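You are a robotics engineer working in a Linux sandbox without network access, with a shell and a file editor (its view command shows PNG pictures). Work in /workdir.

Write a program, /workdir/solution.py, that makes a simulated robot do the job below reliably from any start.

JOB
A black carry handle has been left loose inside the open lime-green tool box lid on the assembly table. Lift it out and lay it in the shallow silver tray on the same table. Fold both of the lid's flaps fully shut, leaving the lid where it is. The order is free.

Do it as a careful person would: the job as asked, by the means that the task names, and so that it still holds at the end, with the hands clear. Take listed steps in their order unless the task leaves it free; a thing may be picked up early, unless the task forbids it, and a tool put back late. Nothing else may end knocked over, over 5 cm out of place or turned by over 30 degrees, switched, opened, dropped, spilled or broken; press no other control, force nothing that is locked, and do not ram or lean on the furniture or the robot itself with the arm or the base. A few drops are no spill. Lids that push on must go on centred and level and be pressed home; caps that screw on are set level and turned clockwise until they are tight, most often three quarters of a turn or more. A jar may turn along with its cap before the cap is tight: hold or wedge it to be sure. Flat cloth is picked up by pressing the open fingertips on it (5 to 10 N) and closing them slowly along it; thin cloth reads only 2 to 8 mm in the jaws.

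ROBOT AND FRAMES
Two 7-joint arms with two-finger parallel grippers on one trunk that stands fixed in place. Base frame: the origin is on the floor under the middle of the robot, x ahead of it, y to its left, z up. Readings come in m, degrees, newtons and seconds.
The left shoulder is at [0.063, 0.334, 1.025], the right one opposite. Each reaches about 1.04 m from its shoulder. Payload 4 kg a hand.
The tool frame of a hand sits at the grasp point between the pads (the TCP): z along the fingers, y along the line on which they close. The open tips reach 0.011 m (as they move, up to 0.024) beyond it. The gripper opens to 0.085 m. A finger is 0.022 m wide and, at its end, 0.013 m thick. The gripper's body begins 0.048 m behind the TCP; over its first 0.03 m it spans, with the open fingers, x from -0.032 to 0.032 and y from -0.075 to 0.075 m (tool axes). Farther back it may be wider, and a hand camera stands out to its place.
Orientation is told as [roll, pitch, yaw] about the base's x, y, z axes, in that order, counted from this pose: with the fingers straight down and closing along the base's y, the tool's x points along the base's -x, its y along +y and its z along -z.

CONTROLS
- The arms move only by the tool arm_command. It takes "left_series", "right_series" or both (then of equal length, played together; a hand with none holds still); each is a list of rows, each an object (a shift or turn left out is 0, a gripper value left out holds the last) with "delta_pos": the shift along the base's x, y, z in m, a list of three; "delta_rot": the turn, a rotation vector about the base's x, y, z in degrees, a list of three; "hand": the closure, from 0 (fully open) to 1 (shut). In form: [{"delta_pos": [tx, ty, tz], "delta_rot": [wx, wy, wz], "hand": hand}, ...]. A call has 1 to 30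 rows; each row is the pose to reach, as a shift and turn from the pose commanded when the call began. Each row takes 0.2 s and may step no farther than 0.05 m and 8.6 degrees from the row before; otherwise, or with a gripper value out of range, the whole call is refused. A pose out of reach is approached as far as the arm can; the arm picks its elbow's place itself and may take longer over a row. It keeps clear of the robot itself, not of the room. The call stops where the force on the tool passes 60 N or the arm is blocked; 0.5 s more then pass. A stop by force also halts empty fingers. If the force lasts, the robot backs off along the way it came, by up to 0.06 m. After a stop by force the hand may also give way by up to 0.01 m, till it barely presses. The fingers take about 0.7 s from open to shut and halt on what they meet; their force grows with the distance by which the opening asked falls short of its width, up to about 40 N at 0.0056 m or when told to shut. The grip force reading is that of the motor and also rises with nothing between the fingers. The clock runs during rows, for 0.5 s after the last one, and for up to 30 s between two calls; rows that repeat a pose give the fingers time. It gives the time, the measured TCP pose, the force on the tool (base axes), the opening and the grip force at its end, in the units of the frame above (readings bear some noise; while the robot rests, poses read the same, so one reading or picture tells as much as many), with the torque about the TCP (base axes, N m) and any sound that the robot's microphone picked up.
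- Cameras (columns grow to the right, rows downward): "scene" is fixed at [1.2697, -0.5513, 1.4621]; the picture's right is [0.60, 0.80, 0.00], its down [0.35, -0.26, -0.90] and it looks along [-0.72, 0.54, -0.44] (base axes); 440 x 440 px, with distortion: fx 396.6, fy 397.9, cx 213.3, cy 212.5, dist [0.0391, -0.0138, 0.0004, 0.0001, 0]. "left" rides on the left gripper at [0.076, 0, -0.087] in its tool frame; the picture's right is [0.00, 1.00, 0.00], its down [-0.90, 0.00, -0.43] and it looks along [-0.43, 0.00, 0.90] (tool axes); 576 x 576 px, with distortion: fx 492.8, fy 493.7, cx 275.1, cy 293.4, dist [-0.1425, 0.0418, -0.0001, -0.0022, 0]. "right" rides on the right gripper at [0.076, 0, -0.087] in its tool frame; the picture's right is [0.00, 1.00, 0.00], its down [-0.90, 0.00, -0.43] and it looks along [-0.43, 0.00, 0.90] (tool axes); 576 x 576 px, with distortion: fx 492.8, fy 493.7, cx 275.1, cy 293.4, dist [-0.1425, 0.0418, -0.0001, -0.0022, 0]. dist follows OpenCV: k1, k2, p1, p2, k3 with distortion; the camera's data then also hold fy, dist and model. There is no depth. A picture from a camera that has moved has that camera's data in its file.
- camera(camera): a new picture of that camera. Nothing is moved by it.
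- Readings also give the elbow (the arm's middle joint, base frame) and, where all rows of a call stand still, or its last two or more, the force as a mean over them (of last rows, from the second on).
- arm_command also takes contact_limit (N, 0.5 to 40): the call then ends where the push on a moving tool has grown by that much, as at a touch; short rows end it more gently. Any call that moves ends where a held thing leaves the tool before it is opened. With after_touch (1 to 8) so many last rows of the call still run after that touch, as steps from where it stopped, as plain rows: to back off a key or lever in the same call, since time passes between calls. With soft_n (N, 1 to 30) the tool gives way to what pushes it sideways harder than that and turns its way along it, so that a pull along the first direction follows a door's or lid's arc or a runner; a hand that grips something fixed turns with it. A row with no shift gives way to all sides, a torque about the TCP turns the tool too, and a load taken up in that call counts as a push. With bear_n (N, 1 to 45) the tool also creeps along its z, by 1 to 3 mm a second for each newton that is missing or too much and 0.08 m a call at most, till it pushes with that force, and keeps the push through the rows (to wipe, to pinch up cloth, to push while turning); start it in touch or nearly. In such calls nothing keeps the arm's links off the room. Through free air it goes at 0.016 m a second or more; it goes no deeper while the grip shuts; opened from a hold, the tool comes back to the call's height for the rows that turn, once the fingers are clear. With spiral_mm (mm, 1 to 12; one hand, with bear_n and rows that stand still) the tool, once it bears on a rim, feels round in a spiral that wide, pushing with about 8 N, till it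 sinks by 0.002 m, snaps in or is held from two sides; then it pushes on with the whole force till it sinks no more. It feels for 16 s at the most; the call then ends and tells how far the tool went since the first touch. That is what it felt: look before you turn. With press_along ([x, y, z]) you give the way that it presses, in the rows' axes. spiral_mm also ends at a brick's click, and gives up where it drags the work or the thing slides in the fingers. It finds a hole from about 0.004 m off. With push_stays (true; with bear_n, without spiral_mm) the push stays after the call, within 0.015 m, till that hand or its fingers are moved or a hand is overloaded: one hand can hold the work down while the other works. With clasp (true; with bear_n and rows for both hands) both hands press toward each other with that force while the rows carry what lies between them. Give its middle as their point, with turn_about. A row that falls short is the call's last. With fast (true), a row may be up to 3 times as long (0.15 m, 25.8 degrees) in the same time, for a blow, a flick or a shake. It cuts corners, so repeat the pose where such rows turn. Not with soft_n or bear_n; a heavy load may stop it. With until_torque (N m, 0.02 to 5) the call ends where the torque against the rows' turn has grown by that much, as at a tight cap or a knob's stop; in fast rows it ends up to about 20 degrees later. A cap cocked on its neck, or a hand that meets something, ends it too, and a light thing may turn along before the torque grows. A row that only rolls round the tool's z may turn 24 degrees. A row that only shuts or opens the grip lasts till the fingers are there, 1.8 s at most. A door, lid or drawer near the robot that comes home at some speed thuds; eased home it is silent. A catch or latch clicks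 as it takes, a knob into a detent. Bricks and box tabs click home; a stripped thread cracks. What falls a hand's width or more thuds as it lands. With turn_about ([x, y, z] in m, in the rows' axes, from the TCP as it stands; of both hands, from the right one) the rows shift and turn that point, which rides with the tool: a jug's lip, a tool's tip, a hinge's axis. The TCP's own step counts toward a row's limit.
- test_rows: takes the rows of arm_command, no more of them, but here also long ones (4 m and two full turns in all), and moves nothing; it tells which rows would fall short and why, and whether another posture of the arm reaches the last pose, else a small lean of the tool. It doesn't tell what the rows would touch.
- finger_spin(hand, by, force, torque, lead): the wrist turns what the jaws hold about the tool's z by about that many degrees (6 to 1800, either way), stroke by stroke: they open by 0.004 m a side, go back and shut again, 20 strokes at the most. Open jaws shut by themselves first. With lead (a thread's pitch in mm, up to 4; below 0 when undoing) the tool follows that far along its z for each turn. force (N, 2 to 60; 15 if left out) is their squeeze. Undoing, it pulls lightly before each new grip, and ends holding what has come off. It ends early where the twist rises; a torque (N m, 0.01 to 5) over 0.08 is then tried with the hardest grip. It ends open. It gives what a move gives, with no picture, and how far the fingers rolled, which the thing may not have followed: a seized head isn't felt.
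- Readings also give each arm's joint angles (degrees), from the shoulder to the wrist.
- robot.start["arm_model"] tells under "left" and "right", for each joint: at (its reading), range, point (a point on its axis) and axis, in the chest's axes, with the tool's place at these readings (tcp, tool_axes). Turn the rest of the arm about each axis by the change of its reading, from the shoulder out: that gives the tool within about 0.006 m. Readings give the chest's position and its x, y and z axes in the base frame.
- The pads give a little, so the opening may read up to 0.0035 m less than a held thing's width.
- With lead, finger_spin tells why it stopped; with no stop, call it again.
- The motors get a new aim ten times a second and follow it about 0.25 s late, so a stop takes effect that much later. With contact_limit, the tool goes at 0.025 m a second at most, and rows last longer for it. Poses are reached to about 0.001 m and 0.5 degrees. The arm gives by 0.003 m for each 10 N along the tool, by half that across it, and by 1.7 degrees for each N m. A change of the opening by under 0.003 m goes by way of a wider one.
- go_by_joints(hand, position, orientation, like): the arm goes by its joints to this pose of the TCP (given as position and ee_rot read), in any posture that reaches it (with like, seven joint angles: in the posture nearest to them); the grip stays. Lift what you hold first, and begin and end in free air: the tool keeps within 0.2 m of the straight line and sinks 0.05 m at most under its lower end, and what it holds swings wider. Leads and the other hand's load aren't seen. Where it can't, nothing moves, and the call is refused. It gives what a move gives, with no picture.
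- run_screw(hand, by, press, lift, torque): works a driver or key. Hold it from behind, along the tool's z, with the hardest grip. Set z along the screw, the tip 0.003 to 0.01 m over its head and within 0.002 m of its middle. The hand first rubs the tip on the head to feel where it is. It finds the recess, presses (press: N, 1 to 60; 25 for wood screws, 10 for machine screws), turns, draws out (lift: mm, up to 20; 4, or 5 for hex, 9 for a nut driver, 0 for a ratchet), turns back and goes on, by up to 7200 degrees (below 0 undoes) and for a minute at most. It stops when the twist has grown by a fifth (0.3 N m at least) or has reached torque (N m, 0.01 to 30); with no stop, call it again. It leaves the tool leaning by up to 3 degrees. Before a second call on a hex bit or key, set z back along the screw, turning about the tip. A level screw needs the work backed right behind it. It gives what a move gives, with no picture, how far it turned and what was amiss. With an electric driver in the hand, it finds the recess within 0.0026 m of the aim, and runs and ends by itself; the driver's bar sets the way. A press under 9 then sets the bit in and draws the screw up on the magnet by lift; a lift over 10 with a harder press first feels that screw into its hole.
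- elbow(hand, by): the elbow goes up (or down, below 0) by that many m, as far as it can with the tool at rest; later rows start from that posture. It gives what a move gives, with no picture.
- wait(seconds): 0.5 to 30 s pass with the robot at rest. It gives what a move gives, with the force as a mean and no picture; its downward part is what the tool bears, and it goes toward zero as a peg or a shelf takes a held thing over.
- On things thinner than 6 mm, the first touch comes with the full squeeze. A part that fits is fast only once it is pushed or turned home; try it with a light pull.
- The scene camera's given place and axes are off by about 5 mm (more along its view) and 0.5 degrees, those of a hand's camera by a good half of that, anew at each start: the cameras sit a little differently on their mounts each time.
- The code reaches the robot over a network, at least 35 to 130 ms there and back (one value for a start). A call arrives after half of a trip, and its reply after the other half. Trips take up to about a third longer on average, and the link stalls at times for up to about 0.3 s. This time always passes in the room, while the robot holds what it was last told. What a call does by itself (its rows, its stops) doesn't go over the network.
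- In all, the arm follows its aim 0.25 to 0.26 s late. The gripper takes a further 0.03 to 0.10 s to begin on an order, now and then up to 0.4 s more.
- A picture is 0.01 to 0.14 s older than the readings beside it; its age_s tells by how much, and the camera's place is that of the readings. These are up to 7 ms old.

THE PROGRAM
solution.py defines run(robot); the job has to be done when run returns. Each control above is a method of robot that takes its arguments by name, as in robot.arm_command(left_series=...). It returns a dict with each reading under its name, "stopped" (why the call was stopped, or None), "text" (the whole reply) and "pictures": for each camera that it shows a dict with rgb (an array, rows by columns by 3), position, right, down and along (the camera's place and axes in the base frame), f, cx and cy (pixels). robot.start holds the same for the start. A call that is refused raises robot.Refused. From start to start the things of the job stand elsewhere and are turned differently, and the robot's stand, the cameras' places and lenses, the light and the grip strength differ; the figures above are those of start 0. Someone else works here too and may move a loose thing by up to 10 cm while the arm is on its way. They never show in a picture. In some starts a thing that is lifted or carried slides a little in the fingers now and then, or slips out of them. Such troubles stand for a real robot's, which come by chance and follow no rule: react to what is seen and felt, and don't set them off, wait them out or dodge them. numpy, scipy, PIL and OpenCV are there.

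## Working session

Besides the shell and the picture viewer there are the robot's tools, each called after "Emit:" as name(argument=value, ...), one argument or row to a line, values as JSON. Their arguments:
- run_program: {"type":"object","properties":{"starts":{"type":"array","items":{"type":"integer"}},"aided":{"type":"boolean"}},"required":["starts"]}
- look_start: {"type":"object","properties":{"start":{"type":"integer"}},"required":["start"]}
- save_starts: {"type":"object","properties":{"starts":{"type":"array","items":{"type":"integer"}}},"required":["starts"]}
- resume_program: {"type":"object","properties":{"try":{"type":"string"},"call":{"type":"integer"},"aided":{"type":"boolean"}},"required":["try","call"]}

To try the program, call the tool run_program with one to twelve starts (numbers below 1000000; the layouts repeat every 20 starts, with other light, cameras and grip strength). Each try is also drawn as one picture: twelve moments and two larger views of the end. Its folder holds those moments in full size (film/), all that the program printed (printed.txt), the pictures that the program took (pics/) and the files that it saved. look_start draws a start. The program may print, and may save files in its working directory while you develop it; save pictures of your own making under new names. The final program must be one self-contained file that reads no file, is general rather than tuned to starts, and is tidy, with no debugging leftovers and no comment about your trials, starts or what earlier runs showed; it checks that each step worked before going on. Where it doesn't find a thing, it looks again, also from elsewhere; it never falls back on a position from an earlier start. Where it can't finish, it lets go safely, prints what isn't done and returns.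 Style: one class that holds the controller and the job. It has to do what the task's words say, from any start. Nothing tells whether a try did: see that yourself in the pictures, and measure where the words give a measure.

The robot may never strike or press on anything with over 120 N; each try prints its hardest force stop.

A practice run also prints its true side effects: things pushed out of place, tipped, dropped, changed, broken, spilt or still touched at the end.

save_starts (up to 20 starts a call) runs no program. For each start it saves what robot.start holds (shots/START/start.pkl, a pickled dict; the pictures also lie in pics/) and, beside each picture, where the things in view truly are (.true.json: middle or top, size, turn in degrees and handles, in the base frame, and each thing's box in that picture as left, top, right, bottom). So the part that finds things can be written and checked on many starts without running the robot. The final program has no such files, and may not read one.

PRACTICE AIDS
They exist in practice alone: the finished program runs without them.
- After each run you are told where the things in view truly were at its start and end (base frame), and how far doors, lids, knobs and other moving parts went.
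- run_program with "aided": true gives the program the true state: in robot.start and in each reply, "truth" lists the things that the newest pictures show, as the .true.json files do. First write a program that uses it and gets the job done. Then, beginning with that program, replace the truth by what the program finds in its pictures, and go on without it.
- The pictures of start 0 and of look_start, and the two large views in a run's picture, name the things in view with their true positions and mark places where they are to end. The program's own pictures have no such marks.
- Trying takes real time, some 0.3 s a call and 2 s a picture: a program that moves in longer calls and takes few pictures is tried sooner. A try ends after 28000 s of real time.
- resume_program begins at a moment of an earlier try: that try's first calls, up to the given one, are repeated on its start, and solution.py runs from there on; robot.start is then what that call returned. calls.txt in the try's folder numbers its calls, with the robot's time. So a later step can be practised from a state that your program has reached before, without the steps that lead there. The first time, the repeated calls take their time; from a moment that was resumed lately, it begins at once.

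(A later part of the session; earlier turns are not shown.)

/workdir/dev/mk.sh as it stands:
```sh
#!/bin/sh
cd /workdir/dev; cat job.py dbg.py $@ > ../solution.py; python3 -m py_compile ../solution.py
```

Emit:
run_program(
  starts=[152,153,154,155,156,157,158,159,160,161,162,163],
  aided=true,
)

```text
start 152: the program ran to its end; ended at 307 s after 116 calls; force stops 0; side effects: none; picture: runs/065_start152/film.png
truly, at the start (base frame, m): carry handle middle [0.64, -0.255, 0.97], turned -90.0 degrees; weighing tray top [0.385, 0.428, 0.854], turned -18.0 degrees; left flap of lid number one middle [0.703, -0.205, 1.03], turned to 91.0 degrees (shut 0.0, open 98.0); right flap of lid number one middle [0.703, -0.453, 1.03], turned to 88.0 degrees (shut 0.0, open 98.0); right closing rod middle [0.548, -0.493, 0.981], turned to -0.0 degrees (shut 0.0, open 80.0); left closing rod middle [0.548, -0.168, 0.981], turned to -0.0 degrees (shut 0.0, open 80.0); right press ram middle [0.678, 0.164, 0.948], slid to 0.0 (shut 0.0, open 0.05); tool box lid number one middle [0.702, -0.329, 0.967], turned -90.0 degrees
truly, at the end (base frame, m): carry handle middle [0.386, 0.426, 0.868], turned -108.0 degrees; weighing tray top [0.385, 0.428, 0.854], turned -18.0 degrees; left flap of lid number one middle [0.703, -0.25, 0.986], turned to -0.0 degrees (shut 0.0, open 98.0); right flap of lid number one middle [0.703, -0.409, 0.986], turned to -0.0 degrees (shut 0.0, open 98.0); left closing rod middle [0.548, -0.168, 0.981], turned to -0.0 degrees (shut 0.0, open 80.0); right closing rod middle [0.548, -0.493, 0.981], turned to -0.0 degrees (shut 0.0, open 80.0); tool box lid number one middle [0.702, -0.329, 0.967], turned -90.0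 degrees; weighing tray middle [0.385, 0.428, 0.858], turned -18.0 degrees
truly, parts that move: left flap of lid number one turns from 0 (shut) to 98 (open) degrees: 91 at the start, -0 to 91 on the way, -0 at the end; right flap of lid number one turns from 0 (shut) to 98 (open) degrees: 88 at the start, -0 to 88.2 on the way, -0 at the end; right closing rod turns from 0 (shut) to 80 (open) degrees: -0 at the start, -0 to -0 on the way, -0 at the end; left closing rod turns from 0 (shut) to 80 (open) degrees: -0 at the start, -0 to -0 on the way, -0 at the end; right press ram slides from 0 (shut) to 50 (open) mm: 0 at the start, 0 to 0 on the way, 0 at the end; left press ram slides from 0 (shut) to 50 (open) mm: 0 at the start, 0 to 0 on the way, 0 at the end
Done.

start 153: the program ran to its end; ended at 253 s after 98 calls; force stops 0; side effects: none; picture: runs/065_start153/film.png
truly, at the start (base frame, m): carry handle middle [0.69, -0.255, 0.97], turned -90.0 degrees; left flap of lid number one middle [0.753, -0.205, 1.03], turned to 91.0 degrees (shut 0.0, open 98.0); right flap of lid number one middle [0.753, -0.453, 1.03], turned to 88.0 degrees (shut 0.0, open 98.0); left closing rod middle [0.598, -0.167, 0.981], turned to -0.0 degrees (shut 0.0, open 80.0); right closing rod middle [0.598, -0.493, 0.981], turned to -0.0 degrees (shut 0.0, open 80.0)
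truly, at the end (base frame, m): carry handle middle [0.559, 0.513, 0.875], turned -129.0 degrees; weighing tray top [0.559, 0.51, 0.854], turned 141.0 degrees; left flap of lid number one middle [0.754, -0.25, 0.986], turned to -0.0 degrees (shut 0.0, open 98.0); right flap of lid number one middle [0.754, -0.409, 0.986], turned to -0.0 degrees (shut 0.0, open 98.0); left closing rod middle [0.598, -0.167, 0.981], turned to -0.0 degrees (shut 0.0, open 80.0); right closing rod middle [0.598, -0.493, 0.981], turned to -0.0 degrees (shut 0.0, open 80.0); tool box lid number one middle [0.752, -0.329, 0.967], turned -90.0 degrees; weighing tray middle [0.559, 0.51, 0.858], turned 141.0 degrees
truly, parts that move: left flap of lid number one turns from 0 (shut) to 98 (open) degrees: 91 at the start, -0 to 91 on the way, -0 at the end; right flap of lid number one turns from 0 (shut) to 98 (open) degrees: 88 at the start, -0 to 88.1 on the way, -0 at the end; left closing rod turns from 0 (shut) to 80 (open) degrees: -0 at the start, -0 to -0 on the way, -0 at the end; right closing rod turns from 0 (shut) to 80 (open) degrees: -0 at the start, -0 to -0 on the way, -0 at the end; left press ram slides from 0 (shut) to 50 (open) mm: 0 at the start, 0 to 0 on the way, 0 at the end; right press ram slides from 0 (shut) to 50 (open) mm: 0 at the start, 0 to 0 on the way, 0 at the end
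Done.

start 154: the program ran to its end; ended at 242 s after 98 calls; force stops 0; side effects: none; picture: runs/065_start154/film.png
truly, at the start (base frame, m): carry handle middle [0.69, -0.205, 0.97], turned -90.0 degrees; weighing tray top [0.615, 0.514, 0.854], turned -149.0 degrees; left flap of lid number one middle [0.753, -0.155, 1.03], turned to 91.0 degrees (shut 0.0, open 98.0); right flap of lid number one middle [0.753, -0.403, 1.03], turned to 88.0 degrees (shut 0.0, open 98.0); right closing rod middle [0.598, -0.443, 0.981], turned to -0.0 degrees (shut 0.0, open 80.0); left closing rod middle [0.598, -0.118, 0.981], turned to -0.0 degrees (shut 0.0, open 80.0)
truly, at the end (base frame, m): carry handle middle [0.615, 0.515, 0.875], turned -59.0 degrees; weighing tray top [0.615, 0.514, 0.854], turned -149.0 degrees; left flap of lid number one middle [0.753, -0.2, 0.986], turned to -0.0 degrees (shut 0.0, open 98.0); right flap of lid number one middle [0.753, -0.359, 0.986], turned to -0.0 degrees (shut 0.0, open 98.0); right closing rod middle [0.598, -0.443, 0.981], turned to -0.0 degrees (shut 0.0, open 80.0); left closing rod middle [0.598, -0.118, 0.981], turned to -0.0 degrees (shut 0.0, open 80.0); tool box lid number one middle [0.752, -0.279, 0.967], turned -90.0 degrees
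truly, parts that move: left flap of lid number one turns from 0 (shut) to 98 (open) degrees: 91 at the start, -0 to 91 on the way, -0 at the end; right flap of lid number one turns from 0 (shut) to 98 (open) degrees: 88 at the start, -0 to 88 on the way, -0 at the end; right closing rod turns from 0 (shut) to 80 (open) degrees: -0 at the start, -0 to -0 on the way, -0 at the end; left closing rod turns from 0 (shut) to 80 (open) degrees: -0 at the start, -0 to -0 on the way, -0 at the end; left press ram slides from 0 (shut) to 50 (open) mm: 0 at the start, 0 to 0 on the way, 0 at the end; right press ram slides from 0 (shut) to 50 (open) mm: 0 at the start, 0 to 0 on the way, 0 at the end
Done.

start 155: the program ran to its end; ended at 249 s after 98 calls; force stops 0; side effects: none; picture: runs/065_start155/film.png
truly, at the start (base frame, m): carry handle middle [0.627, -0.205, 0.97], turned -90.0 degrees; left flap of lid number one middle [0.692, -0.155, 1.03], turned to 91.1 degrees (shut 0.0, open 98.0); right flap of lid number one middle [0.692, -0.403, 1.03], turned to 88.0 degrees (shut 0.0, open 98.0); right closing rod middle [0.548, -0.443, 0.981], turned to -0.0 degrees (shut 0.0, open 80.0); left closing rod middle [0.548, -0.118, 0.981], turned to -0.0 degrees (shut 0.0, open 80.0); tool box lid number one middle [0.691, -0.279, 0.967], turned -90.0 degrees; right press ram middle [0.678, 0.214, 0.948], slid to 0.0 (shut 0.0, open 0.05)
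truly, at the end (base frame, m): carry handle middle [0.65, 0.496, 0.875], turned -163.0 degrees; weighing tray top [0.649, 0.496, 0.854], turned -73.0 degrees; left flap of lid number one middle [0.692, -0.201, 0.986], turned to -0.0 degrees (shut 0.0, open 98.0); right flap of lid number one middle [0.692, -0.36, 0.986], turned to -0.0 degrees (shut 0.0, open 98.0); right closing rod middle [0.548, -0.443, 0.981], turned to -0.0 degrees (shut 0.0, open 80.0); left closing rod middle [0.548, -0.118, 0.981], turned to -0.0 degrees (shut 0.0, open 80.0); tool box lid number one middle [0.691, -0.279, 0.967], turned -90.0 degrees; right press ram middle [0.678, 0.214, 0.948], slid to 0.0 (shut 0.0, open 0.05)
truly, parts that move: left flap of lid number one turns from 0 (shut) to 98 (open) degrees: 91.1 at the start, -0 to 91.1 on the way, -0 at the end; right flap of lid number one turns from 0 (shut) to 98 (open) degrees: 88 at the start, -0 to 88 on the way, -0 at the end; right closing rod turns from 0 (shut) to 80 (open) degrees: -0 at the start, -0 to -0 on the way, -0 at the end; left closing rod turns from 0 (shut) to 80 (open) degrees: -0 at the start, -0 to -0 on the way, -0 at the end; right press ram slides from 0 (shut) to 50 (open) mm: 0 at the start, 0 to 0 on the way, 0 at the end; left press ram slides from 0 (shut) to 50 (open) mm: 0 at the start, 0 to 0 on the way, 0 at the end
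Done.

start 156: the program ran to its end; ended at 411 s after 160 calls; force stops 0; side effects: none; picture: runs/065_start156/film.png
truly, at the start (base frame, m): carry handle middle [0.64, -0.255, 0.97], turned -90.0 degrees; left flap of lid number one middle [0.703, -0.205, 1.03], turned to 91.0 degrees (shut 0.0, open 98.0); right flap of lid number one middle [0.703, -0.453, 1.03], turned to 88.0 degrees (shut 0.0, open 98.0); left closing rod middle [0.548, -0.168, 0.981], turned to -0.0 degrees (shut 0.0, open 80.0); right closing rod middle [0.548, -0.493, 0.981], turned to -0.0 degrees (shut 0.0, open 80.0); tool box lid number one middle [0.702, -0.329, 0.967], turned -90.0 degrees
truly, at the end (base frame, m): carry handle middle [0.669, 0.554, 0.875], turned -96.0 degrees; weighing tray top [0.67, 0.557, 0.854], turned 172.0 degrees; left flap of lid number one middle [0.703, -0.251, 0.986], turned to -0.0 degrees (shut 0.0, open 98.0); right flap of lid number one middle [0.703, -0.41, 0.986], turned to -0.0 degrees (shut 0.0, open 98.0); left closing rod middle [0.548, -0.168, 0.981], turned to -0.0 degrees (shut 0.0, open 80.0); right closing rod middle [0.548, -0.493, 0.981], turned to -0.0 degrees (shut 0.0, open 80.0); tool box lid number one middle [0.702, -0.329, 0.967], turned -90.0 degrees
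truly, parts that move: left flap of lid number one turns from 0 (shut) to 98 (open) degrees: 91 at the start, -0 to 91 on the way, -0 at the end; right flap of lid number one turns from 0 (shut) to 98 (open) degrees: 88 at the start, -0 to 88.1 on the way, -0 at the end; left closing rod turns from 0 (shut) to 80 (open) degrees: -0 at the start, -0 to -0 on the way, -0 at the end; right closing rod turns from 0 (shut) to 80 (open) degrees: -0 at the start, -0 to -0 on the way, -0 at the end; left press ram slides from 0 (shut) to 50 (open) mm: 0 at the start, 0 to 0 on the way, 0 at the end; right press ram slides from 0 (shut) to 50 (open) mm: 0 at the start, 0 to 0 on the way, 0 at the end
Done.

start 157: the program ran to its end; ended at 253 s after 103 calls; force stops 0; side effects: none; picture: runs/065_start157/film.png
truly, at the start (base frame, m): carry handle middle [0.64, -0.205, 0.97], turned -90.0 degrees; left flap of lid number one middle [0.703, -0.155, 1.03], turned to 91.0 degrees (shut 0.0, open 98.0); right flap of lid number one middle [0.703, -0.403, 1.03], turned to 88.0 degrees (shut 0.0, open 98.0); left closing rod middle [0.548, -0.118, 0.981], turned to -0.0 degrees (shut 0.0, open 80.0); right closing rod middle [0.548, -0.443, 0.981], turned to -0.0 degrees (shut 0.0, open 80.0); right press ram middle [0.678, 0.214, 0.948], slid to 0.0 (shut 0.0, open 0.05)
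truly, at the end (base frame, m): carry handle middle [0.739, 0.419, 0.875], turned -91.0 degrees; weighing tray top [0.74, 0.417, 0.854], turned 0.0 degrees; left flap of lid number one middle [0.703, -0.199, 0.986], turned to -0.0 degrees (shut 0.0, open 98.0); right flap of lid number one middle [0.703, -0.358, 0.986], turned to -0.0 degrees (shut 0.0, open 98.0); right closing rod middle [0.548, -0.443, 0.981], turned to -0.0 degrees (shut 0.0, open 80.0); left closing rod middle [0.548, -0.118, 0.981], turned to -0.0 degrees (shut 0.0, open 80.0); tool box lid number one middle [0.702, -0.278, 0.967], turned -90.0 degrees; right press ram middle [0.678, 0.214, 0.948], slid to 0.0 (shut 0.0, open 0.05)
truly, parts that move: left flap of lid number one turns from 0 (shut) to 98 (open) degrees: 91 at the start, -0 to 91 on the way, -0 at the end; right flap of lid number one turns from 0 (shut) to 98 (open) degrees: 88 at the start, -0 to 88 on the way, -0 at the end; left closing rod turns from 0 (shut) to 80 (open) degrees: -0 at the start, -0 to -0 on the way, -0 at the end; right closing rod turns from 0 (shut) to 80 (open) degrees: -0 at the start, -0 to -0 on the way, -0 at the end; right press ram slides from 0 (shut) to 50 (open) mm: 0 at the start, 0 to 0 on the way, 0 at the end; left press ram slides from 0 (shut) to 50 (open) mm: 0 at the start, 0 to 0 on the way, 0 at the end
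Done.

start 158: the program ran to its end; ended at 249 s after 99 calls; force stops 0; side effects: none; picture: runs/065_start158/film.png
truly, at the start (base frame, m): carry handle middle [0.69, -0.205, 0.97], turned -90.0 degrees; weighing tray top [0.771, 0.363, 0.854], turned 20.0 degrees; left flap of lid number one middle [0.753, -0.155, 1.03], turned to 91.0 degrees (shut 0.0, open 98.0); right flap of lid number one middle [0.753, -0.403, 1.03], turned to 88.0 degrees (shut 0.0, open 98.0); left closing rod middle [0.598, -0.118, 0.981], turned to -0.0 degrees (shut 0.0, open 80.0); right closing rod middle [0.598, -0.443, 0.981], turned to -0.0 degrees (shut 0.0, open 80.0); right press ram middle [0.728, 0.214, 0.948], slid to 0.0 (shut 0.0, open 0.05); tool box lid number one middle [0.752, -0.279, 0.967], turned -90.0 degrees
truly, at the end (base frame, m): carry handle middle [0.773, 0.363, 0.875], turned -70.0 degrees; weighing tray top [0.771, 0.363, 0.854], turned 20.0 degrees; left flap of lid number one middle [0.754, -0.202, 0.986], turned to -0.0 degrees (shut 0.0, open 98.0); right flap of lid number one middle [0.754, -0.361, 0.986], turned to -0.0 degrees (shut 0.0, open 98.0); right closing rod middle [0.598, -0.443, 0.981], turned to -0.0 degrees (shut 0.0, open 80.0); left closing rod middle [0.598, -0.118, 0.981], turned to -0.0 degrees (shut 0.0, open 80.0); tool box lid number one middle [0.752, -0.281, 0.967], turned -90.0 degrees
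truly, parts that move: left flap of lid number one turns from 0 (shut) to 98 (open) degrees: 91 at the start, -0 to 91 on the way, -0 at the end; right flap of lid number one turns from 0 (shut) to 98 (open) degrees: 88 at the start, -0 to 88 on the way, -0 at the end; left closing rod turns from 0 (shut) to 80 (open) degrees: -0 at the start, -0 to -0 on the way, -0 at the end; right closing rod turns from 0 (shut) to 80 (open) degrees: -0 at the start, -0 to -0 on the way, -0 at the end; right press ram slides from 0 (shut) to 50 (open) mm: 0 at the start, 0 to 0 on the way, 0 at the end; left press ram slides from 0 (shut) to 50 (open) mm: 0 at the start, 0 to 0 on the way, 0 at the end
Done.

start 159: the program ran to its end; ended at 251 s after 99 calls; force stops 0; side effects: none; picture: runs/065_start159/film.png
truly, at the start (base frame, m): carry handle middle [0.59, -0.205, 0.97], turned -90.0 degrees; left flap of lid number one middle [0.653, -0.155, 1.03], turned to 91.0 degrees (shut 0.0, open 98.0); right flap of lid number one middle [0.653, -0.403, 1.03], turned to 88.0 degrees (shut 0.0, open 98.0); left closing rod middle [0.498, -0.117, 0.981], turned to -0.0 degrees (shut 0.0, open 80.0); right closing rod middle [0.498, -0.443, 0.981], turned to -0.0 degrees (shut 0.0, open 80.0); right press ram middle [0.628, 0.214, 0.948], slid to 0.0 (shut 0.0, open 0.05); tool box lid number one middle [0.652, -0.279, 0.967], turned -90.0 degrees
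truly, at the end (base frame, m): carry handle middle [0.596, 0.334, 0.875], turned -74.0 degrees; weighing tray top [0.593, 0.341, 0.854], turned -164.0 degrees; left flap of lid number one middle [0.653, -0.2, 0.986], turned to -0.0 degrees (shut 0.0, open 98.0); right flap of lid number one middle [0.653, -0.359, 0.986], turned to -0.0 degrees (shut 0.0, open 98.0); right closing rod middle [0.498, -0.443, 0.981], turned to -0.0 degrees (shut 0.0, open 80.0); left closing rod middle [0.498, -0.117, 0.981], turned to -0.0 degrees (shut 0.0, open 80.0); tool box lid number one middle [0.652, -0.279, 0.967], turned -90.0 degrees; right press ram middle [0.628, 0.214, 0.948], slid to 0.0 (shut 0.0, open 0.05); weighing tray middle [0.593, 0.341, 0.858], turned -164.0 degrees
truly, parts that move: left flap of lid number one turns from 0 (shut) to 98 (open) degrees: 91 at the start, -0 to 91 on the way, -0 at the end; right flap of lid number one turns from 0 (shut) to 98 (open) degrees: 88 at the start, -0 to 88 on the way, -0 at the end; left closing rod turns from 0 (shut) to 80 (open) degrees: -0 at the start, -0 to -0 on the way, -0 at the end; right closing rod turns from 0 (shut) to 80 (open) degrees: -0 at the start, -0 to -0 on the way, -0 at the end; right press ram slides from 0 (shut) to 50 (open) mm: 0 at the start, 0 to 0 on the way, 0 at the end; left press ram slides from 0 (shut) to 50 (open) mm: 0 at the start, 0 to 0 on the way, 0 at the end
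Done.

start 160: the program ran to its end; ended at 258 s after 100 calls; force stops 0; side effects: none; picture: runs/065_start160/film.png
truly, at the start (base frame, m): carry handle middle [0.64, -0.205, 0.97], turned -90.0 degrees; left flap of lid number one middle [0.703, -0.155, 1.03], turned to 91.0 degrees (shut 0.0, open 98.0); right flap of lid number one middle [0.703, -0.403, 1.03], turned to 88.0 degrees (shut 0.0, open 98.0); left closing rod middle [0.548, -0.118, 0.981], turned to -0.0 degrees (shut 0.0, open 80.0); right closing rod middle [0.548, -0.443, 0.981], turned to -0.0 degrees (shut 0.0, open 80.0); right press ram middle [0.678, 0.214, 0.948], slid to 0.0 (shut 0.0, open 0.05); tool box lid number one middle [0.702, -0.279, 0.967], turned -90.0 degrees
truly, at the end (base frame, m): carry handle middle [0.622, 0.574, 0.875], turned -116.0 degrees; weighing tray top [0.624, 0.587, 0.854], turned -27.0 degrees; left flap of lid number one middle [0.703, -0.201, 0.986], turned to -0.0 degrees (shut 0.0, open 98.0); right flap of lid number one middle [0.703, -0.36, 0.986], turned to -0.0 degrees (shut 0.0, open 98.0); right closing rod middle [0.548, -0.443, 0.981], turned to -0.0 degrees (shut 0.0, open 80.0); left closing rod middle [0.548, -0.118, 0.981], turned to -0.0 degrees (shut 0.0, open 80.0); tool box lid number one middle [0.702, -0.279, 0.967], turned -90.0 degrees; right press ram middle [0.678, 0.214, 0.948], slid to 0.0 (shut 0.0, open 0.05)
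truly, parts that move: left flap of lid number one turns from 0 (shut) to 98 (open) degrees: 91 at the start, -0 to 91 on the way, -0 at the end; right flap of lid number one turns from 0 (shut) to 98 (open) degrees: 88 at the start, -0 to 88 on the way, -0 at the end; left closing rod turns from 0 (shut) to 80 (open) degrees: -0 at the start, -0 to -0 on the way, -0 at the end; right closing rod turns from 0 (shut) to 80 (open) degrees: -0 at the start, -0 to -0 on the way, -0 at the end; right press ram slides from 0 (shut) to 50 (open) mm: 0 at the start, 0 to 0 on the way, 0 at the end; left press ram slides from 0 (shut) to 50 (open) mm: 0 at the start, 0 to 0 on the way, 0 at the end
Done.

start 161: the program ran to its end; ended at 253 s after 98 calls; force stops 0; side effects: none; picture: runs/065_start161/film.png
truly, at the start (base frame, m): carry handle middle [0.632, -0.205, 0.97], turned -90.0 degrees; weighing tray top [0.474, 0.46, 0.854], turned 24.0 degrees; left flap of lid number one middle [0.695, -0.155, 1.03], turned to 91.0 degrees (shut 0.0, open 98.0); right flap of lid number one middle [0.695, -0.403, 1.03], turned to 88.0 degrees (shut 0.0, open 98.0); left closing rod middle [0.548, -0.118, 0.981], turned to -0.0 degrees (shut 0.0, open 80.0); right closing rod middle [0.548, -0.443, 0.981], turned to -0.0 degrees (shut 0.0, open 80.0)
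truly, at the end (base frame, m): carry handle middle [0.478, 0.458, 0.875], turned -66.0 degrees; weighing tray top [0.474, 0.46, 0.854], turned 24.0 degrees; left flap of lid number one middle [0.696, -0.201, 0.986], turned to -0.0 degrees (shut 0.0, open 98.0); right flap of lid number one middle [0.695, -0.36, 0.986], turned to -0.0 degrees (shut 0.0, open 98.0); right closing rod middle [0.548, -0.443, 0.981], turned to -0.0 degrees (shut 0.0, open 80.0); left closing rod middle [0.548, -0.118, 0.981], turned to -0.0 degrees (shut 0.0, open 80.0); tool box lid number one middle [0.694, -0.28, 0.967], turned -90.0 degrees; weighing tray middle [0.474, 0.46, 0.858], turned 24.0 degrees; right press ram middle [0.678, 0.214, 0.948], slid to 0.0 (shut 0.0, open 0.05)
truly, parts that move: left flap of lid number one turns from 0 (shut) to 98 (open) degrees: 91 at the start, -0 to 91 on the way, -0 at the end; right flap of lid number one turns from 0 (shut) to 98 (open) degrees: 88 at the start, -0 to 88 on the way, -0 at the end; left closing rod turns from 0 (shut) to 80 (open) degrees: -0 at the start, -0 to -0 on the way, -0 at the end; right closing rod turns from 0 (shut) to 80 (open) degrees: -0 at the start, -0 to -0 on the way, -0 at the end; right press ram slides from 0 (shut) to 50 (open) mm: 0 at the start, 0 to 0 on the way, 0 at the end; left press ram slides from 0 (shut) to 50 (open) mm: 0 at the start, 0 to 0 on the way, 0 at the end
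Done.

start 162: the program ran to its end; ended at 243 s after 93 calls; force stops 0; side effects: none; picture: runs/065_start162/film.png
truly, at the start (base frame, m): carry handle middle [0.65, -0.155, 0.97], turned -90.0 degrees; weighing tray top [0.417, 0.401, 0.854], turned -165.0 degrees; left flap of lid number one middle [0.713, -0.105, 1.03], turned to 91.0 degrees (shut 0.0, open 98.0); right flap of lid number one middle [0.713, -0.353, 1.03], turned to 88.0 degrees (shut 0.0, open 98.0); left closing rod middle [0.548, -0.068, 0.981], turned to -0.0 degrees (shut 0.0, open 80.0); right closing rod middle [0.548, -0.393, 0.981], turned to -0.0 degrees (shut 0.0, open 80.0); right press ram middle [0.678, 0.264, 0.948], slid to 0.0 (shut 0.0, open 0.05)
truly, at the end (base frame, m): carry handle middle [0.42, 0.399, 0.875], turned -70.0 degrees; weighing tray top [0.417, 0.401, 0.854], turned -165.0 degrees; left flap of lid number one middle [0.714, -0.151, 0.986], turned to -0.0 degrees (shut 0.0, open 98.0); right flap of lid number one middle [0.713, -0.31, 0.986], turned to -0.0 degrees (shut 0.0, open 98.0); right closing rod middle [0.548, -0.393, 0.981], turned to -0.0 degrees (shut 0.0, open 80.0); left closing rod middle [0.548, -0.068, 0.981], turned to -0.0 degrees (shut 0.0, open 80.0); tool box lid number one middle [0.712, -0.23, 0.967], turned -90.0 degrees; weighing tray middle [0.417, 0.401, 0.858], turned -165.0 degrees; right press ram middle [0.678, 0.264, 0.948], slid to 0.0 (shut 0.0, open 0.05)
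truly, parts that move: left flap of lid number one turns from 0 (shut) to 98 (open) degrees: 91 at the start, -0 to 91 on the way, -0 at the end; right flap of lid number one turns from 0 (shut) to 98 (open) degrees: 88 at the start, -0 to 88 on the way, -0 at the end; left closing rod turns from 0 (shut) to 80 (open) degrees: -0 at the start, -0 to -0 on the way, -0 at the end; right closing rod turns from 0 (shut) to 80 (open) degrees: -0 at the start, -0 to -0 on the way, -0 at the end; right press ram slides from 0 (shut) to 50 (open) mm: 0 at the start, 0 to 0 on the way, 0 at the end; left press ram slides from 0 (shut) to 50 (open) mm: 0 at the start, 0 to 0 on the way, 0 at the end
Done.

start 163: the program ran to its end; ended at 349 s after 134 calls; force stops 0; side effects: none; picture: runs/065_start163/film.png
truly, at the start (base frame, m): carry handle middle [0.69, -0.255, 0.97], turned -90.0 degrees; weighing tray top [0.796, 0.527, 0.854], turned 142.0 degrees; left flap of lid number one middle [0.753, -0.205, 1.03], turned to 91.0 degrees (shut 0.0, open 98.0); right flap of lid number one middle [0.753, -0.453, 1.03], turned to 88.0 degrees (shut 0.0, open 98.0); left closing rod middle [0.598, -0.168, 0.981], turned to -0.0 degrees (shut 0.0, open 80.0); right press ram middle [0.728, 0.164, 0.948], slid to 0.0 (shut 0.0, open 0.05)
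truly, at the end (base frame, m): carry handle middle [0.788, 0.516, 0.875], turned -128.0 degrees; weighing tray top [0.796, 0.527, 0.854], turned 142.0 degrees; left flap of lid number one middle [0.754, -0.251, 0.986], turned to -0.0 degrees (shut 0.0, open 98.0); right flap of lid number one middle [0.754, -0.41, 0.986], turned to -0.0 degrees (shut 0.0, open 98.0); left closing rod middle [0.598, -0.168, 0.981], turned to -0.0 degrees (shut 0.0, open 80.0); right closing rod middle [0.598, -0.493, 0.981], turned to -0.0 degrees (shut 0.0, open 80.0); tool box lid number one middle [0.753, -0.329, 0.967], turned -90.0 degrees
truly, parts that move: left flap of lid number one turns from 0 (shut) to 98 (open) degrees: 91 at the start, -0 to 91.1 on the way, -0 at the end; right flap of lid number one turns from 0 (shut) to 98 (open) degrees: 88 at the start, -0 to 88 on the way, -0 at the end; left closing rod turns from 0 (shut) to 80 (open) degrees: -0 at the start, -0 to -0 on the way, -0 at the end; right press ram slides from 0 (shut) to 50 (open) mm: 0 at the start, 0 to 0 on the way, 0 at the end; right closing rod turns from 0 (shut) to 80 (open) degrees: -0 at the start, -0 to -0 on the way, -0 at the end; left press ram slides from 0 (shut) to 50 (open) mm: 0 at the start, 0 to 0 on the way, 0 at the end
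Done.
```

```bash
cd /workdir; ./an 065
```

```text
152 (-0.16,0.31,0.87) SLIP (-0.10,0.77,0.86) (-0.31,0.76,0.87) t=306.6 [] 
153 (-0.16,0.31,0.87) (-0.19,0.85,0.88) t=252.7 [] 
154 (-0.16,0.31,0.87) (-0.14,0.79,0.88) t=242.3 [] 
155 (-0.16,0.31,0.87) (-0.04,0.78,0.88) t=248.6 [] 
156 SLIP (-0.05,0.07,0.97) SLIP (-0.04,0.09,0.96) (-0.16,0.31,0.86) SLIP (-0.26,0.73,0.87) (-0.03,0.88,0.88) t=410.6 [] 
157 (-0.16,0.31,0.87) (0.03,0.70,0.88) t=252.6 [] 
158 (-0.16,0.31,0.87) (0.02,0.64,0.87) t=249.1 [] 
159 (-0.16,0.31,0.87) (-0.06,0.61,0.88) t=251.5 [] 
160 (-0.16,0.31,0.87) (-0.08,0.85,0.88) t=258.3 [] 
161 (-0.16,0.31,0.87) (-0.22,0.74,0.88) t=253.1 [] 
162 doubt nopick#24 (-0.08,0.05,0.97) (-0.29,0.63,0.88) t=243.3 [] 
163 doubt nopick#24 (-0.06,0.10,0.97) drag#44 (-0.06,0.07,0.97) (-0.15,0.31,0.87) (0.03,0.85,0.88) t=348.5 [] 
```

```bash
cd /workdir/dev; cp job.py job_065.py; ./mk.sh drop.py
```

```text
(no output)
```

Emit:
run_program(
  starts=[164,165,166,167,168,169,170,171,172,173],
  aided=true,
)

```text
start 164: the program ran to its end; ended at 311 s after 122 calls; force stops 0; side effects: handle was dropped, not set down; picture: runs/066_start164/film.png
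truly, at the start (base frame, m): carry handle middle [0.69, -0.155, 0.97], turned -90.0 degrees; weighing tray top [0.593, 0.41, 0.854], turned -158.0 degrees; left flap of lid number one middle [0.753, -0.105, 1.03], turned to 91.0 degrees (shut 0.0, open 98.0); right flap of lid number one middle [0.753, -0.353, 1.03], turned to 88.0 degrees (shut 0.0, open 98.0); left closing rod middle [0.598, -0.068, 0.981], turned to -0.0 degrees (shut 0.0, open 80.0); right closing rod middle [0.598, -0.393, 0.981], turned to -0.0 degrees (shut 0.0, open 80.0)
truly, at the end (base frame, m): carry handle middle [0.591, 0.41, 0.875], turned -68.0 degrees; weighing tray top [0.593, 0.41, 0.854], turned -158.0 degrees; left flap of lid number one middle [0.753, -0.105, 1.03], turned to 91.0 degrees (shut 0.0, open 98.0); right flap of lid number one middle [0.753, -0.353, 1.03], turned to 88.0 degrees (shut 0.0, open 98.0); weighing tray middle [0.593, 0.41, 0.858], turned -158.0 degrees; right press ram middle [0.728, 0.264, 0.948], slid to 0.0 (shut 0.0, open 0.05); right closing rod middle [0.598, -0.393, 0.981], turned to -0.0 degrees (shut 0.0, open 80.0); left closing rod middle [0.598, -0.068, 0.981], turned to -0.0 degrees (shut 0.0, open 80.0); tool box lid number one middle [0.752, -0.229, 0.967], turned -90.0 degrees
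truly, parts that move: left flap of lid number one turns from 0 (shut) to 98 (open) degrees: 91 at the start, 91 to 91 on the way, 91 at the end; right flap of lid number one turns from 0 (shut) to 98 (open) degrees: 88 at the start, 88 to 88 on the way, 88 at the end; left closing rod turns from 0 (shut) to 80 (open) degrees: -0 at the start, -0 to -0 on the way, -0 at the end; right closing rod turns from 0 (shut) to 80 (open) degrees: -0 at the start, -0 to -0 on the way, -0 at the end; left press ram slides from 0 (shut) to 50 (open) mm: 0 at the start, 0 to 0 on the way, 0 at the end; right press ram slides from 0 (shut) to 50 (open) mm: 0 at the start, 0 to 0 on the way, 0 at the end

start 165: the program ran to its end; ended at 270 s after 110 calls; force stops 0; side effects: none; picture: runs/066_start165/film.png
truly, at the start (base frame, m): carry handle middle [0.69, -0.205, 0.97], turned -90.0 degrees; weighing tray top [0.672, 0.452, 0.854], turned -159.0 degrees; left flap of lid number one middle [0.753, -0.155, 1.03], turned to 91.0 degrees (shut 0.0, open 98.0); right flap of lid number one middle [0.753, -0.403, 1.03], turned to 88.0 degrees (shut 0.0, open 98.0); left closing rod middle [0.598, -0.117, 0.981], turned to -0.0 degrees (shut 0.0, open 80.0); right closing rod middle [0.598, -0.443, 0.981], turned to -0.0 degrees (shut 0.0, open 80.0)
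truly, at the end (base frame, m): carry handle middle [0.672, 0.453, 0.875], turned 112.0 degrees; weighing tray top [0.672, 0.453, 0.854], turned -158.0 degrees; left flap of lid number one middle [0.753, -0.155, 1.03], turned to 91.1 degrees (shut 0.0, open 98.0); right flap of lid number one middle [0.753, -0.403, 1.03], turned to 87.9 degrees (shut 0.0, open 98.0); weighing tray middle [0.672, 0.453, 0.858], turned -158.0 degrees; right press ram middle [0.728, 0.214, 0.948], slid to 0.0001 (shut 0.0, open 0.05); left press ram middle [0.745, 0.68, 0.95], slid to 0.0 (shut 0.0, open 0.05); right closing rod middle [0.598, -0.443, 0.981], turned to -0.0 degrees (shut 0.0, open 80.0); left closing rod middle [0.598, -0.117, 0.981], turned to -0.0 degrees (shut 0.0, open 80.0); tool box lid number one middle [0.752, -0.279, 0.967], turned -90.0 degrees
truly, parts that move: left flap of lid number one turns from 0 (shut) to 98 (open) degrees: 91 at the start, 91 to 91.1 on the way, 91.1 at the end; right flap of lid number one turns from 0 (shut) to 98 (open) degrees: 88 at the start, 87.9 to 88 on the way, 87.9 at the end; left closing rod turns from 0 (shut) to 80 (open) degrees: -0 at the start, -0 to -0 on the way, -0 at the end; right closing rod turns from 0 (shut) to 80 (open) degrees: -0 at the start, -0 to -0 on the way, -0 at the end; left press ram slides from 0 (shut) to 50 (open) mm: 0 at the start, 0 to 0 on the way, 0 at the end; right press ram slides from 0 (shut) to 50 (open) mm: 0 at the start, 0 to 0.1 on the way, 0.1 at the end

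start 166: the program ran to its end; ended at 228 s after 85 calls; force stops 0; side effects: handle was dropped, not set down; picture: runs/066_start166/film.png
truly, at the start (base frame, m): carry handle middle [0.69, -0.205, 0.97], turned -90.0 degrees; weighing tray top [0.641, 0.498, 0.854], turned -101.0 degrees; left flap of lid number one middle [0.753, -0.155, 1.03], turned to 91.0 degrees (shut 0.0, open 98.0); right flap of lid number one middle [0.753, -0.403, 1.03], turned to 88.0 degrees (shut 0.0, open 98.0); right closing rod middle [0.598, -0.443, 0.981], turned to -0.0 degrees (shut 0.0, open 80.0); left closing rod middle [0.598, -0.118, 0.981], turned to -0.0 degrees (shut 0.0, open 80.0)
truly, at the end (base frame, m): carry handle middle [0.64, 0.497, 0.868], turned 169.0 degrees; weighing tray top [0.641, 0.498, 0.854], turned -101.0 degrees; left flap of lid number one middle [0.753, -0.156, 1.03], turned to 89.8 degrees (shut 0.0, open 98.0); right flap of lid number one middle [0.753, -0.403, 1.03], turned to 88.0 degrees (shut 0.0, open 98.0); weighing tray middle [0.641, 0.498, 0.858], turned -101.0 degrees; left press ram middle [0.745, 0.68, 0.95], slid to 0.0 (shut 0.0, open 0.05); right closing rod middle [0.598, -0.443, 0.981], turned to -0.0 degrees (shut 0.0, open 80.0); right press ram middle [0.728, 0.214, 0.948], slid to 0.0 (shut 0.0, open 0.05); left closing rod middle [0.598, -0.118, 0.981], turned to -0.0 degrees (shut 0.0, open 80.0); tool box lid number one middle [0.752, -0.279, 0.967], turned -90.0 degrees
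truly, parts that move: left flap of lid number one turns from 0 (shut) to 98 (open) degrees: 91 at the start, 89.8 to 91 on the way, 89.8 at the end; right flap of lid number one turns from 0 (shut) to 98 (open) degrees: 88 at the start, 88 to 88 on the way, 88 at the end; right closing rod turns from 0 (shut) to 80 (open) degrees: -0 at the start, -0 to -0 on the way, -0 at the end; left closing rod turns from 0 (shut) to 80 (open) degrees: -0 at the start, -0 to -0 on the way, -0 at the end; left press ram slides from 0 (shut) to 50 (open) mm: 0 at the start, 0 to 0 on the way, 0 at the end; right press ram slides from 0 (shut) to 50 (open) mm: 0 at the start, 0 to 0 on the way, 0 at the end

start 167: the program ran to its end; ended at 844 s after 263 calls; force stops 0; side effects: handle was dropped, not set down; picture: runs/066_start167/film.png
truly, at the start (base frame, m): carry handle middle [0.64, -0.255, 0.97], turned -90.0 degrees; weighing tray top [0.615, 0.489, 0.854], turned -116.0 degrees; left flap of lid number one middle [0.703, -0.205, 1.03], turned to 91.0 degrees (shut 0.0, open 98.0); right flap of lid number one middle [0.703, -0.453, 1.03], turned to 88.0 degrees (shut 0.0, open 98.0); left closing rod middle [0.548, -0.167, 0.981], turned to -0.0 degrees (shut 0.0, open 80.0); right closing rod middle [0.548, -0.493, 0.981], turned to -0.0 degrees (shut 0.0, open 80.0); right press ram middle [0.678, 0.164, 0.948], slid to 0.0 (shut 0.0, open 0.05); tool box lid number one middle [0.702, -0.329, 0.967], turned -90.0 degrees
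truly, at the end (base frame, m): carry handle middle [0.614, 0.491, 0.868], turned 153.0 degrees; weighing tray top [0.615, 0.489, 0.854], turned -116.0 degrees; left flap of lid number one middle [0.703, -0.2, 1.03], turned to 97.0 degrees (shut 0.0, open 98.0); right flap of lid number one middle [0.703, -0.453, 1.03], turned to 87.9 degrees (shut 0.0, open 98.0); weighing tray middle [0.615, 0.489, 0.858], turned -116.0 degrees; left press ram middle [0.695, 0.63, 0.95], slid to 0.0 (shut 0.0, open 0.05); right press ram middle [0.678, 0.164, 0.948], slid to 0.0 (shut 0.0, open 0.05); left closing rod middle [0.548, -0.167, 0.981], turned to -0.0 degrees (shut 0.0, open 80.0); right closing rod middle [0.548, -0.493, 0.981], turned to -0.0 degrees (shut 0.0, open 80.0); tool box lid number one middle [0.702, -0.329, 0.967], turned -90.0 degrees
truly, parts that move: left flap of lid number one turns from 0 (shut) to 98 (open) degrees: 91 at the start, 91 to 97 on the way, 97 at the end; right flap of lid number one turns from 0 (shut) to 98 (open) degrees: 88 at the start, 87.9 to 88 on the way, 87.9 at the end; left closing rod turns from 0 (shut) to 80 (open) degrees: -0 at the start, -0 to -0 on the way, -0 at the end; right closing rod turns from 0 (shut) to 80 (open) degrees: -0 at the start, -0 to -0 on the way, -0 at the end; right press ram slides from 0 (shut) to 50 (open) mm: 0 at the start, 0 to 0 on the way, 0 at the end; left press ram slides from 0 (shut) to 50 (open) mm: 0 at the start, 0 to 0 on the way, 0 at the end

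start 168: the program ran to its end; ended at 292 s after 120 calls; force stops 0; side effects: handle was dropped, not set down; picture: runs/066_start168/film.png
truly, at the start (base frame, m): carry handle middle [0.69, -0.255, 0.97], turned -90.0 degrees; left flap of lid number one middle [0.753, -0.205, 1.03], turned to 91.0 degrees (shut 0.0, open 98.0); right flap of lid number one middle [0.753, -0.453, 1.03], turned to 88.0 degrees (shut 0.0, open 98.0); left closing rod middle [0.598, -0.168, 0.981], turned to -0.0 degrees (shut 0.0, open 80.0); right closing rod middle [0.598, -0.493, 0.981], turned to -0.0 degrees (shut 0.0, open 80.0); right press ram middle [0.728, 0.164, 0.948], slid to 0.0 (shut 0.0, open 0.05)
truly, at the end (base frame, m): carry handle middle [0.566, 0.346, 0.868], turned -61.0 degrees; weighing tray top [0.56, 0.347, 0.854], turned 31.0 degrees; left flap of lid number one middle [0.753, -0.205, 1.03], turned to 91.0 degrees (shut 0.0, open 98.0); right flap of lid number one middle [0.753, -0.453, 1.03], turned to 88.0 degrees (shut 0.0, open 98.0); weighing tray middle [0.56, 0.347, 0.858], turned 31.0 degrees; right press ram middle [0.728, 0.164, 0.948], slid to 0.0 (shut 0.0, open 0.05); left closing rod middle [0.598, -0.168, 0.981], turned to -0.0 degrees (shut 0.0, open 80.0); right closing rod middle [0.598, -0.493, 0.981], turned to -0.0 degrees (shut 0.0, open 80.0); tool box lid number one middle [0.752, -0.329, 0.967], turned -90.0 degrees
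truly, parts that move: left flap of lid number one turns from 0 (shut) to 98 (open) degrees: 91 at the start, 91 to 91 on the way, 91 at the end; right flap of lid number one turns from 0 (shut) to 98 (open) degrees: 88 at the start, 88 to 88 on the way, 88 at the end; left closing rod turns from 0 (shut) to 80 (open) degrees: -0 at the start, -0 to -0 on the way, -0 at the end; right closing rod turns from 0 (shut) to 80 (open) degrees: -0 at the start, -0 to -0 on the way, -0 at the end; right press ram slides from 0 (shut) to 50 (open) mm: 0 at the start, 0 to 0 on the way, 0 at the end; left press ram slides from 0 (shut) to 50 (open) mm: 0 at the start, 0 to 0 on the way, 0 at the end

start 169: the program ran to its end; ended at 731 s after 244 calls; force stops 0; side effects: handle was dropped, not set down; picture: runs/066_start169/film.png
truly, at the start (base frame, m): carry handle middle [0.699, -0.255, 0.97], turned -90.0 degrees; left flap of lid number one middle [0.762, -0.205, 1.03], turned to 91.0 degrees (shut 0.0, open 98.0); right flap of lid number one middle [0.762, -0.453, 1.03], turned to 88.0 degrees (shut 0.0, open 98.0); left closing rod middle [0.598, -0.167, 0.981], turned to -0.0 degrees (shut 0.0, open 80.0); right closing rod middle [0.598, -0.493, 0.981], turned to -0.0 degrees (shut 0.0, open 80.0); right press ram middle [0.728, 0.164, 0.948], slid to 0.0 (shut 0.0, open 0.05)
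truly, at the end (base frame, m): carry handle middle [0.528, 0.511, 0.868], turned -10.0 degrees; weighing tray top [0.53, 0.512, 0.854], turned -99.0 degrees; left flap of lid number one middle [0.763, -0.197, 1.03], turned to 98.0 degrees (shut 0.0, open 98.0); right flap of lid number one middle [0.763, -0.45, 1.03], turned to 87.7 degrees (shut 0.0, open 98.0); weighing tray middle [0.53, 0.512, 0.858], turned -99.0 degrees; left press ram middle [0.745, 0.63, 0.95], slid to 0.0 (shut 0.0, open 0.05); left closing rod middle [0.598, -0.167, 0.981], turned to -0.0 degrees (shut 0.0, open 80.0); right closing rod middle [0.598, -0.493, 0.981], turned to -0.0 degrees (shut 0.0, open 80.0); right press ram middle [0.728, 0.164, 0.948], slid to 0.0004 (shut 0.0, open 0.05); tool box lid number one middle [0.761, -0.326, 0.967], turned -90.0 degrees
truly, parts that move: left flap of lid number one turns from 0 (shut) to 98 (open) degrees: 91 at the start, 91 to 98 on the way, 98 at the end; right flap of lid number one turns from 0 (shut) to 98 (open) degrees: 88 at the start, 87.7 to 88 on the way, 87.7 at the end; left closing rod turns from 0 (shut) to 80 (open) degrees: -0 at the start, -0 to -0 on the way, -0 at the end; right closing rod turns from 0 (shut) to 80 (open) degrees: -0 at the start, -0 to -0 on the way, -0 at the end; right press ram slides from 0 (shut) to 50 (open) mm: 0 at the start, 0 to 0.4 on the way, 0.4 at the end; left press ram slides from 0 (shut) to 50 (open) mm: 0 at the start, 0 to 0 on the way, 0 at the end

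start 170: the program ran to its end; ended at 460 s after 177 calls; force stops 0; side effects: weighing tray was pushed out of place; handle was dropped, not set down; picture: runs/066_start170/film.png
truly, at the start (base frame, m): carry handle middle [0.652, -0.255, 0.97], turned -90.0 degrees; weighing tray top [0.745, 0.493, 0.854], turned -40.0 degrees; left flap of lid number one middle [0.715, -0.205, 1.03], turned to 91.0 degrees (shut 0.0, open 98.0); right flap of lid number one middle [0.715, -0.453, 1.03], turned to 88.0 degrees (shut 0.0, open 98.0); left closing rod middle [0.548, -0.168, 0.981], turned to -0.0 degrees (shut 0.0, open 80.0); right closing rod middle [0.548, -0.493, 0.981], turned to -0.0 degrees (shut 0.0, open 80.0); right press ram middle [0.678, 0.164, 0.948], slid to 0.0 (shut 0.0, open 0.05); tool box lid number one middle [0.714, -0.329, 0.967], turned -90.0 degrees
truly, at the end (base frame, m): carry handle middle [0.785, 0.51, 0.868], turned 39.0 degrees; weighing tray top [0.805, 0.53, 0.854], turned -51.0 degrees; left flap of lid number one middle [0.715, -0.205, 1.03], turned to 91.1 degrees (shut 0.0, open 98.0); right flap of lid number one middle [0.715, -0.453, 1.03], turned to 87.9 degrees (shut 0.0, open 98.0); left press ram middle [0.695, 0.63, 0.95], slid to 0.0 (shut 0.0, open 0.05); weighing tray middle [0.805, 0.53, 0.858], turned -51.0 degrees; right press ram middle [0.678, 0.164, 0.948], slid to 0.0 (shut 0.0, open 0.05); left closing rod middle [0.548, -0.168, 0.981], turned to -0.0 degrees (shut 0.0, open 80.0); right closing rod middle [0.548, -0.493, 0.981], turned to -0.0 degrees (shut 0.0, open 80.0); tool box lid number one middle [0.714, -0.329, 0.967], turned -90.0 degrees
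truly, parts that move: left flap of lid number one turns from 0 (shut) to 98 (open) degrees: 91 at the start, 91 to 91.1 on the way, 91.1 at the end; right flap of lid number one turns from 0 (shut) to 98 (open) degrees: 88 at the start, 87.9 to 88 on the way, 87.9 at the end; left closing rod turns from 0 (shut) to 80 (open) degrees: -0 at the start, -0 to -0 on the way, -0 at the end; right closing rod turns from 0 (shut) to 80 (open) degrees: -0 at the start, -0 to -0 on the way, -0 at the end; right press ram slides from 0 (shut) to 50 (open) mm: 0 at the start, 0 to 0 on the way, 0 at the end; left press ram slides from 0 (shut) to 50 (open) mm: 0 at the start, 0 to 0 on the way, 0 at the end

start 171: the program ran to its end; ended at 740 s after 245 calls; force stops 0; side effects: handle was dropped, not set down; picture: runs/066_start171/film.png
truly, at the start (base frame, m): carry handle middle [0.69, -0.155, 0.97], turned -90.0 degrees; weighing tray top [0.735, 0.584, 0.854], turned 175.0 degrees; left flap of lid number one middle [0.753, -0.105, 1.03], turned to 91.0 degrees (shut 0.0, open 98.0); right flap of lid number one middle [0.753, -0.353, 1.03], turned to 88.0 degrees (shut 0.0, open 98.0); left closing rod middle [0.598, -0.068, 0.981], turned to -0.0 degrees (shut 0.0, open 80.0); right closing rod middle [0.598, -0.393, 0.981], turned to -0.0 degrees (shut 0.0, open 80.0)
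truly, at the end (base frame, m): carry handle middle [0.734, 0.586, 0.875], turned 83.0 degrees; weighing tray top [0.735, 0.584, 0.854], turned 175.0 degrees; left flap of lid number one middle [0.753, -0.105, 1.03], turned to 91.0 degrees (shut 0.0, open 98.0); right flap of lid number one middle [0.753, -0.353, 1.03], turned to 88.0 degrees (shut 0.0, open 98.0); weighing tray middle [0.735, 0.584, 0.858], turned 175.0 degrees; left press ram middle [0.745, 0.73, 0.95], slid to 0.0 (shut 0.0, open 0.05); right press ram middle [0.728, 0.264, 0.948], slid to 0.0 (shut 0.0, open 0.05); right closing rod middle [0.598, -0.393, 0.981], turned to -0.0 degrees (shut 0.0, open 80.0); left closing rod middle [0.598, -0.068, 0.981], turned to 0.2 degrees (shut 0.0, open 80.0); tool box lid number one middle [0.752, -0.229, 0.967], turned -90.0 degrees
truly, parts that move: left flap of lid number one turns from 0 (shut) to 98 (open) degrees: 91 at the start, 91 to 91 on the way, 91 at the end; right flap of lid number one turns from 0 (shut) to 98 (open) degrees: 88 at the start, 88 to 88 on the way, 88 at the end; left closing rod turns from 0 (shut) to 80 (open) degrees: -0 at the start, -0 to 0.2 on the way, 0.2 at the end; right closing rod turns from 0 (shut) to 80 (open) degrees: -0 at the start, -0 to -0 on the way, -0 at the end; left press ram slides from 0 (shut) to 50 (open) mm: 0 at the start, 0 to 0 on the way, 0 at the end; right press ram slides from 0 (shut) to 50 (open) mm: 0 at the start, 0 to 0 on the way, 0 at the end

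start 172: the program ran to its end; ended at 373 s after 143 calls; force stops 0; side effects: handle was dropped, not set down; picture: runs/066_start172/film.png
truly, at the start (base frame, m): carry handle middle [0.64, -0.255, 0.97], turned -90.0 degrees; weighing tray top [0.385, 0.428, 0.854], turned -18.0 degrees; left flap of lid number one middle [0.703, -0.205, 1.03], turned to 91.0 degrees (shut 0.0, open 98.0); right flap of lid number one middle [0.703, -0.453, 1.03], turned to 88.0 degrees (shut 0.0, open 98.0); left closing rod middle [0.548, -0.168, 0.981], turned to -0.0 degrees (shut 0.0, open 80.0); right press ram middle [0.678, 0.164, 0.948], slid to 0.0 (shut 0.0, open 0.05); right closing rod middle [0.548, -0.493, 0.981], turned to -0.0 degrees (shut 0.0, open 80.0); tool box lid number one middle [0.702, -0.329, 0.967], turned -90.0 degrees
truly, at the end (base frame, m): carry handle middle [0.385, 0.43, 0.875], turned 73.0 degrees; weighing tray top [0.385, 0.428, 0.854], turned -18.0 degrees; left flap of lid number one middle [0.703, -0.205, 1.03], turned to 91.0 degrees (shut 0.0, open 98.0); right flap of lid number one middle [0.703, -0.453, 1.03], turned to 88.0 degrees (shut 0.0, open 98.0); weighing tray middle [0.385, 0.428, 0.858], turned -18.0 degrees; left closing rod middle [0.548, -0.168, 0.981], turned to -0.0 degrees (shut 0.0, open 80.0); right closing rod middle [0.548, -0.493, 0.981], turned to -0.0 degrees (shut 0.0, open 80.0); right press ram middle [0.678, 0.164, 0.948], slid to 0.0 (shut 0.0, open 0.05); tool box lid number one middle [0.702, -0.329, 0.967], turned -90.0 degrees; left press ram middle [0.695, 0.63, 0.95], slid to 0.0 (shut 0.0, open 0.05)
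truly, parts that move: left flap of lid number one turns from 0 (shut) to 98 (open) degrees: 91 at the start, 91 to 91 on the way, 91 at the end; right flap of lid number one turns from 0 (shut) to 98 (open) degrees: 88 at the start, 88 to 88 on the way, 88 at the end; left closing rod turns from 0 (shut) to 80 (open) degrees: -0 at the start, -0 to -0 on the way, -0 at the end; right press ram slides from 0 (shut) to 50 (open) mm: 0 at the start, 0 to 0 on the way, 0 at the end; right closing rod turns from 0 (shut) to 80 (open) degrees: -0 at the start, -0 to -0 on the way, -0 at the end; left press ram slides from 0 (shut) to 50 (open) mm: 0 at the start, 0 to 0 on the way, 0 at the end

start 173: the program ran to its end; ended at 446 s after 165 calls; force stops 0; side effects: handle was dropped, not set down; picture: runs/066_start173/film.png
truly, at the start (base frame, m): carry handle middle [0.69, -0.255, 0.97], turned -90.0 degrees; weighing tray top [0.559, 0.51, 0.854], turned 141.0 degrees; left flap of lid number one middle [0.753, -0.205, 1.03], turned to 91.0 degrees (shut 0.0, open 98.0); right flap of lid number one middle [0.753, -0.453, 1.03], turned to 88.0 degrees (shut 0.0, open 98.0); left closing rod middle [0.598, -0.168, 0.981], turned to -0.0 degrees (shut 0.0, open 80.0); right closing rod middle [0.598, -0.493, 0.981], turned to -0.0 degrees (shut 0.0, open 80.0); tool box lid number one middle [0.752, -0.329, 0.967], turned -90.0 degrees
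truly, at the end (base frame, m): carry handle middle [0.559, 0.51, 0.875], turned -128.0 degrees; weighing tray top [0.559, 0.51, 0.854], turned 141.0 degrees; left flap of lid number one middle [0.753, -0.205, 1.03], turned to 91.0 degrees (shut 0.0, open 98.0); right flap of lid number one middle [0.753, -0.453, 1.03], turned to 88.0 degrees (shut 0.0, open 98.0); weighing tray middle [0.559, 0.51, 0.858], turned 141.0 degrees; left press ram middle [0.745, 0.63, 0.95], slid to 0.0 (shut 0.0, open 0.05); left closing rod middle [0.598, -0.168, 0.981], turned to -0.0 degrees (shut 0.0, open 80.0); right closing rod middle [0.598, -0.493, 0.981], turned to -0.0 degrees (shut 0.0, open 80.0); right press ram middle [0.728, 0.164, 0.948], slid to 0.0 (shut 0.0, open 0.05); tool box lid number one middle [0.752, -0.329, 0.967], turned -90.0 degrees
truly, parts that move: left flap of lid number one turns from 0 (shut) to 98 (open) degrees: 91 at the start, 91 to 91 on the way, 91 at the end; right flap of lid number one turns from 0 (shut) to 98 (open) degrees: 88 at the start, 88 to 88 on the way, 88 at the end; left closing rod turns from 0 (shut) to 80 (open) degrees: -0 at the start, -0 to -0 on the way, -0 at the end; right closing rod turns from 0 (shut) to 80 (open) degrees: -0 at the start, -0 to -0 on the way, -0 at the end; left press ram slides from 0 (shut) to 50 (open) mm: 0 at the start, 0 to 0 on the way, 0 at the end; right press ram slides from 0 (shut) to 50 (open) mm: 0 at the start, 0 to 0 on the way, 0 at the end
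```

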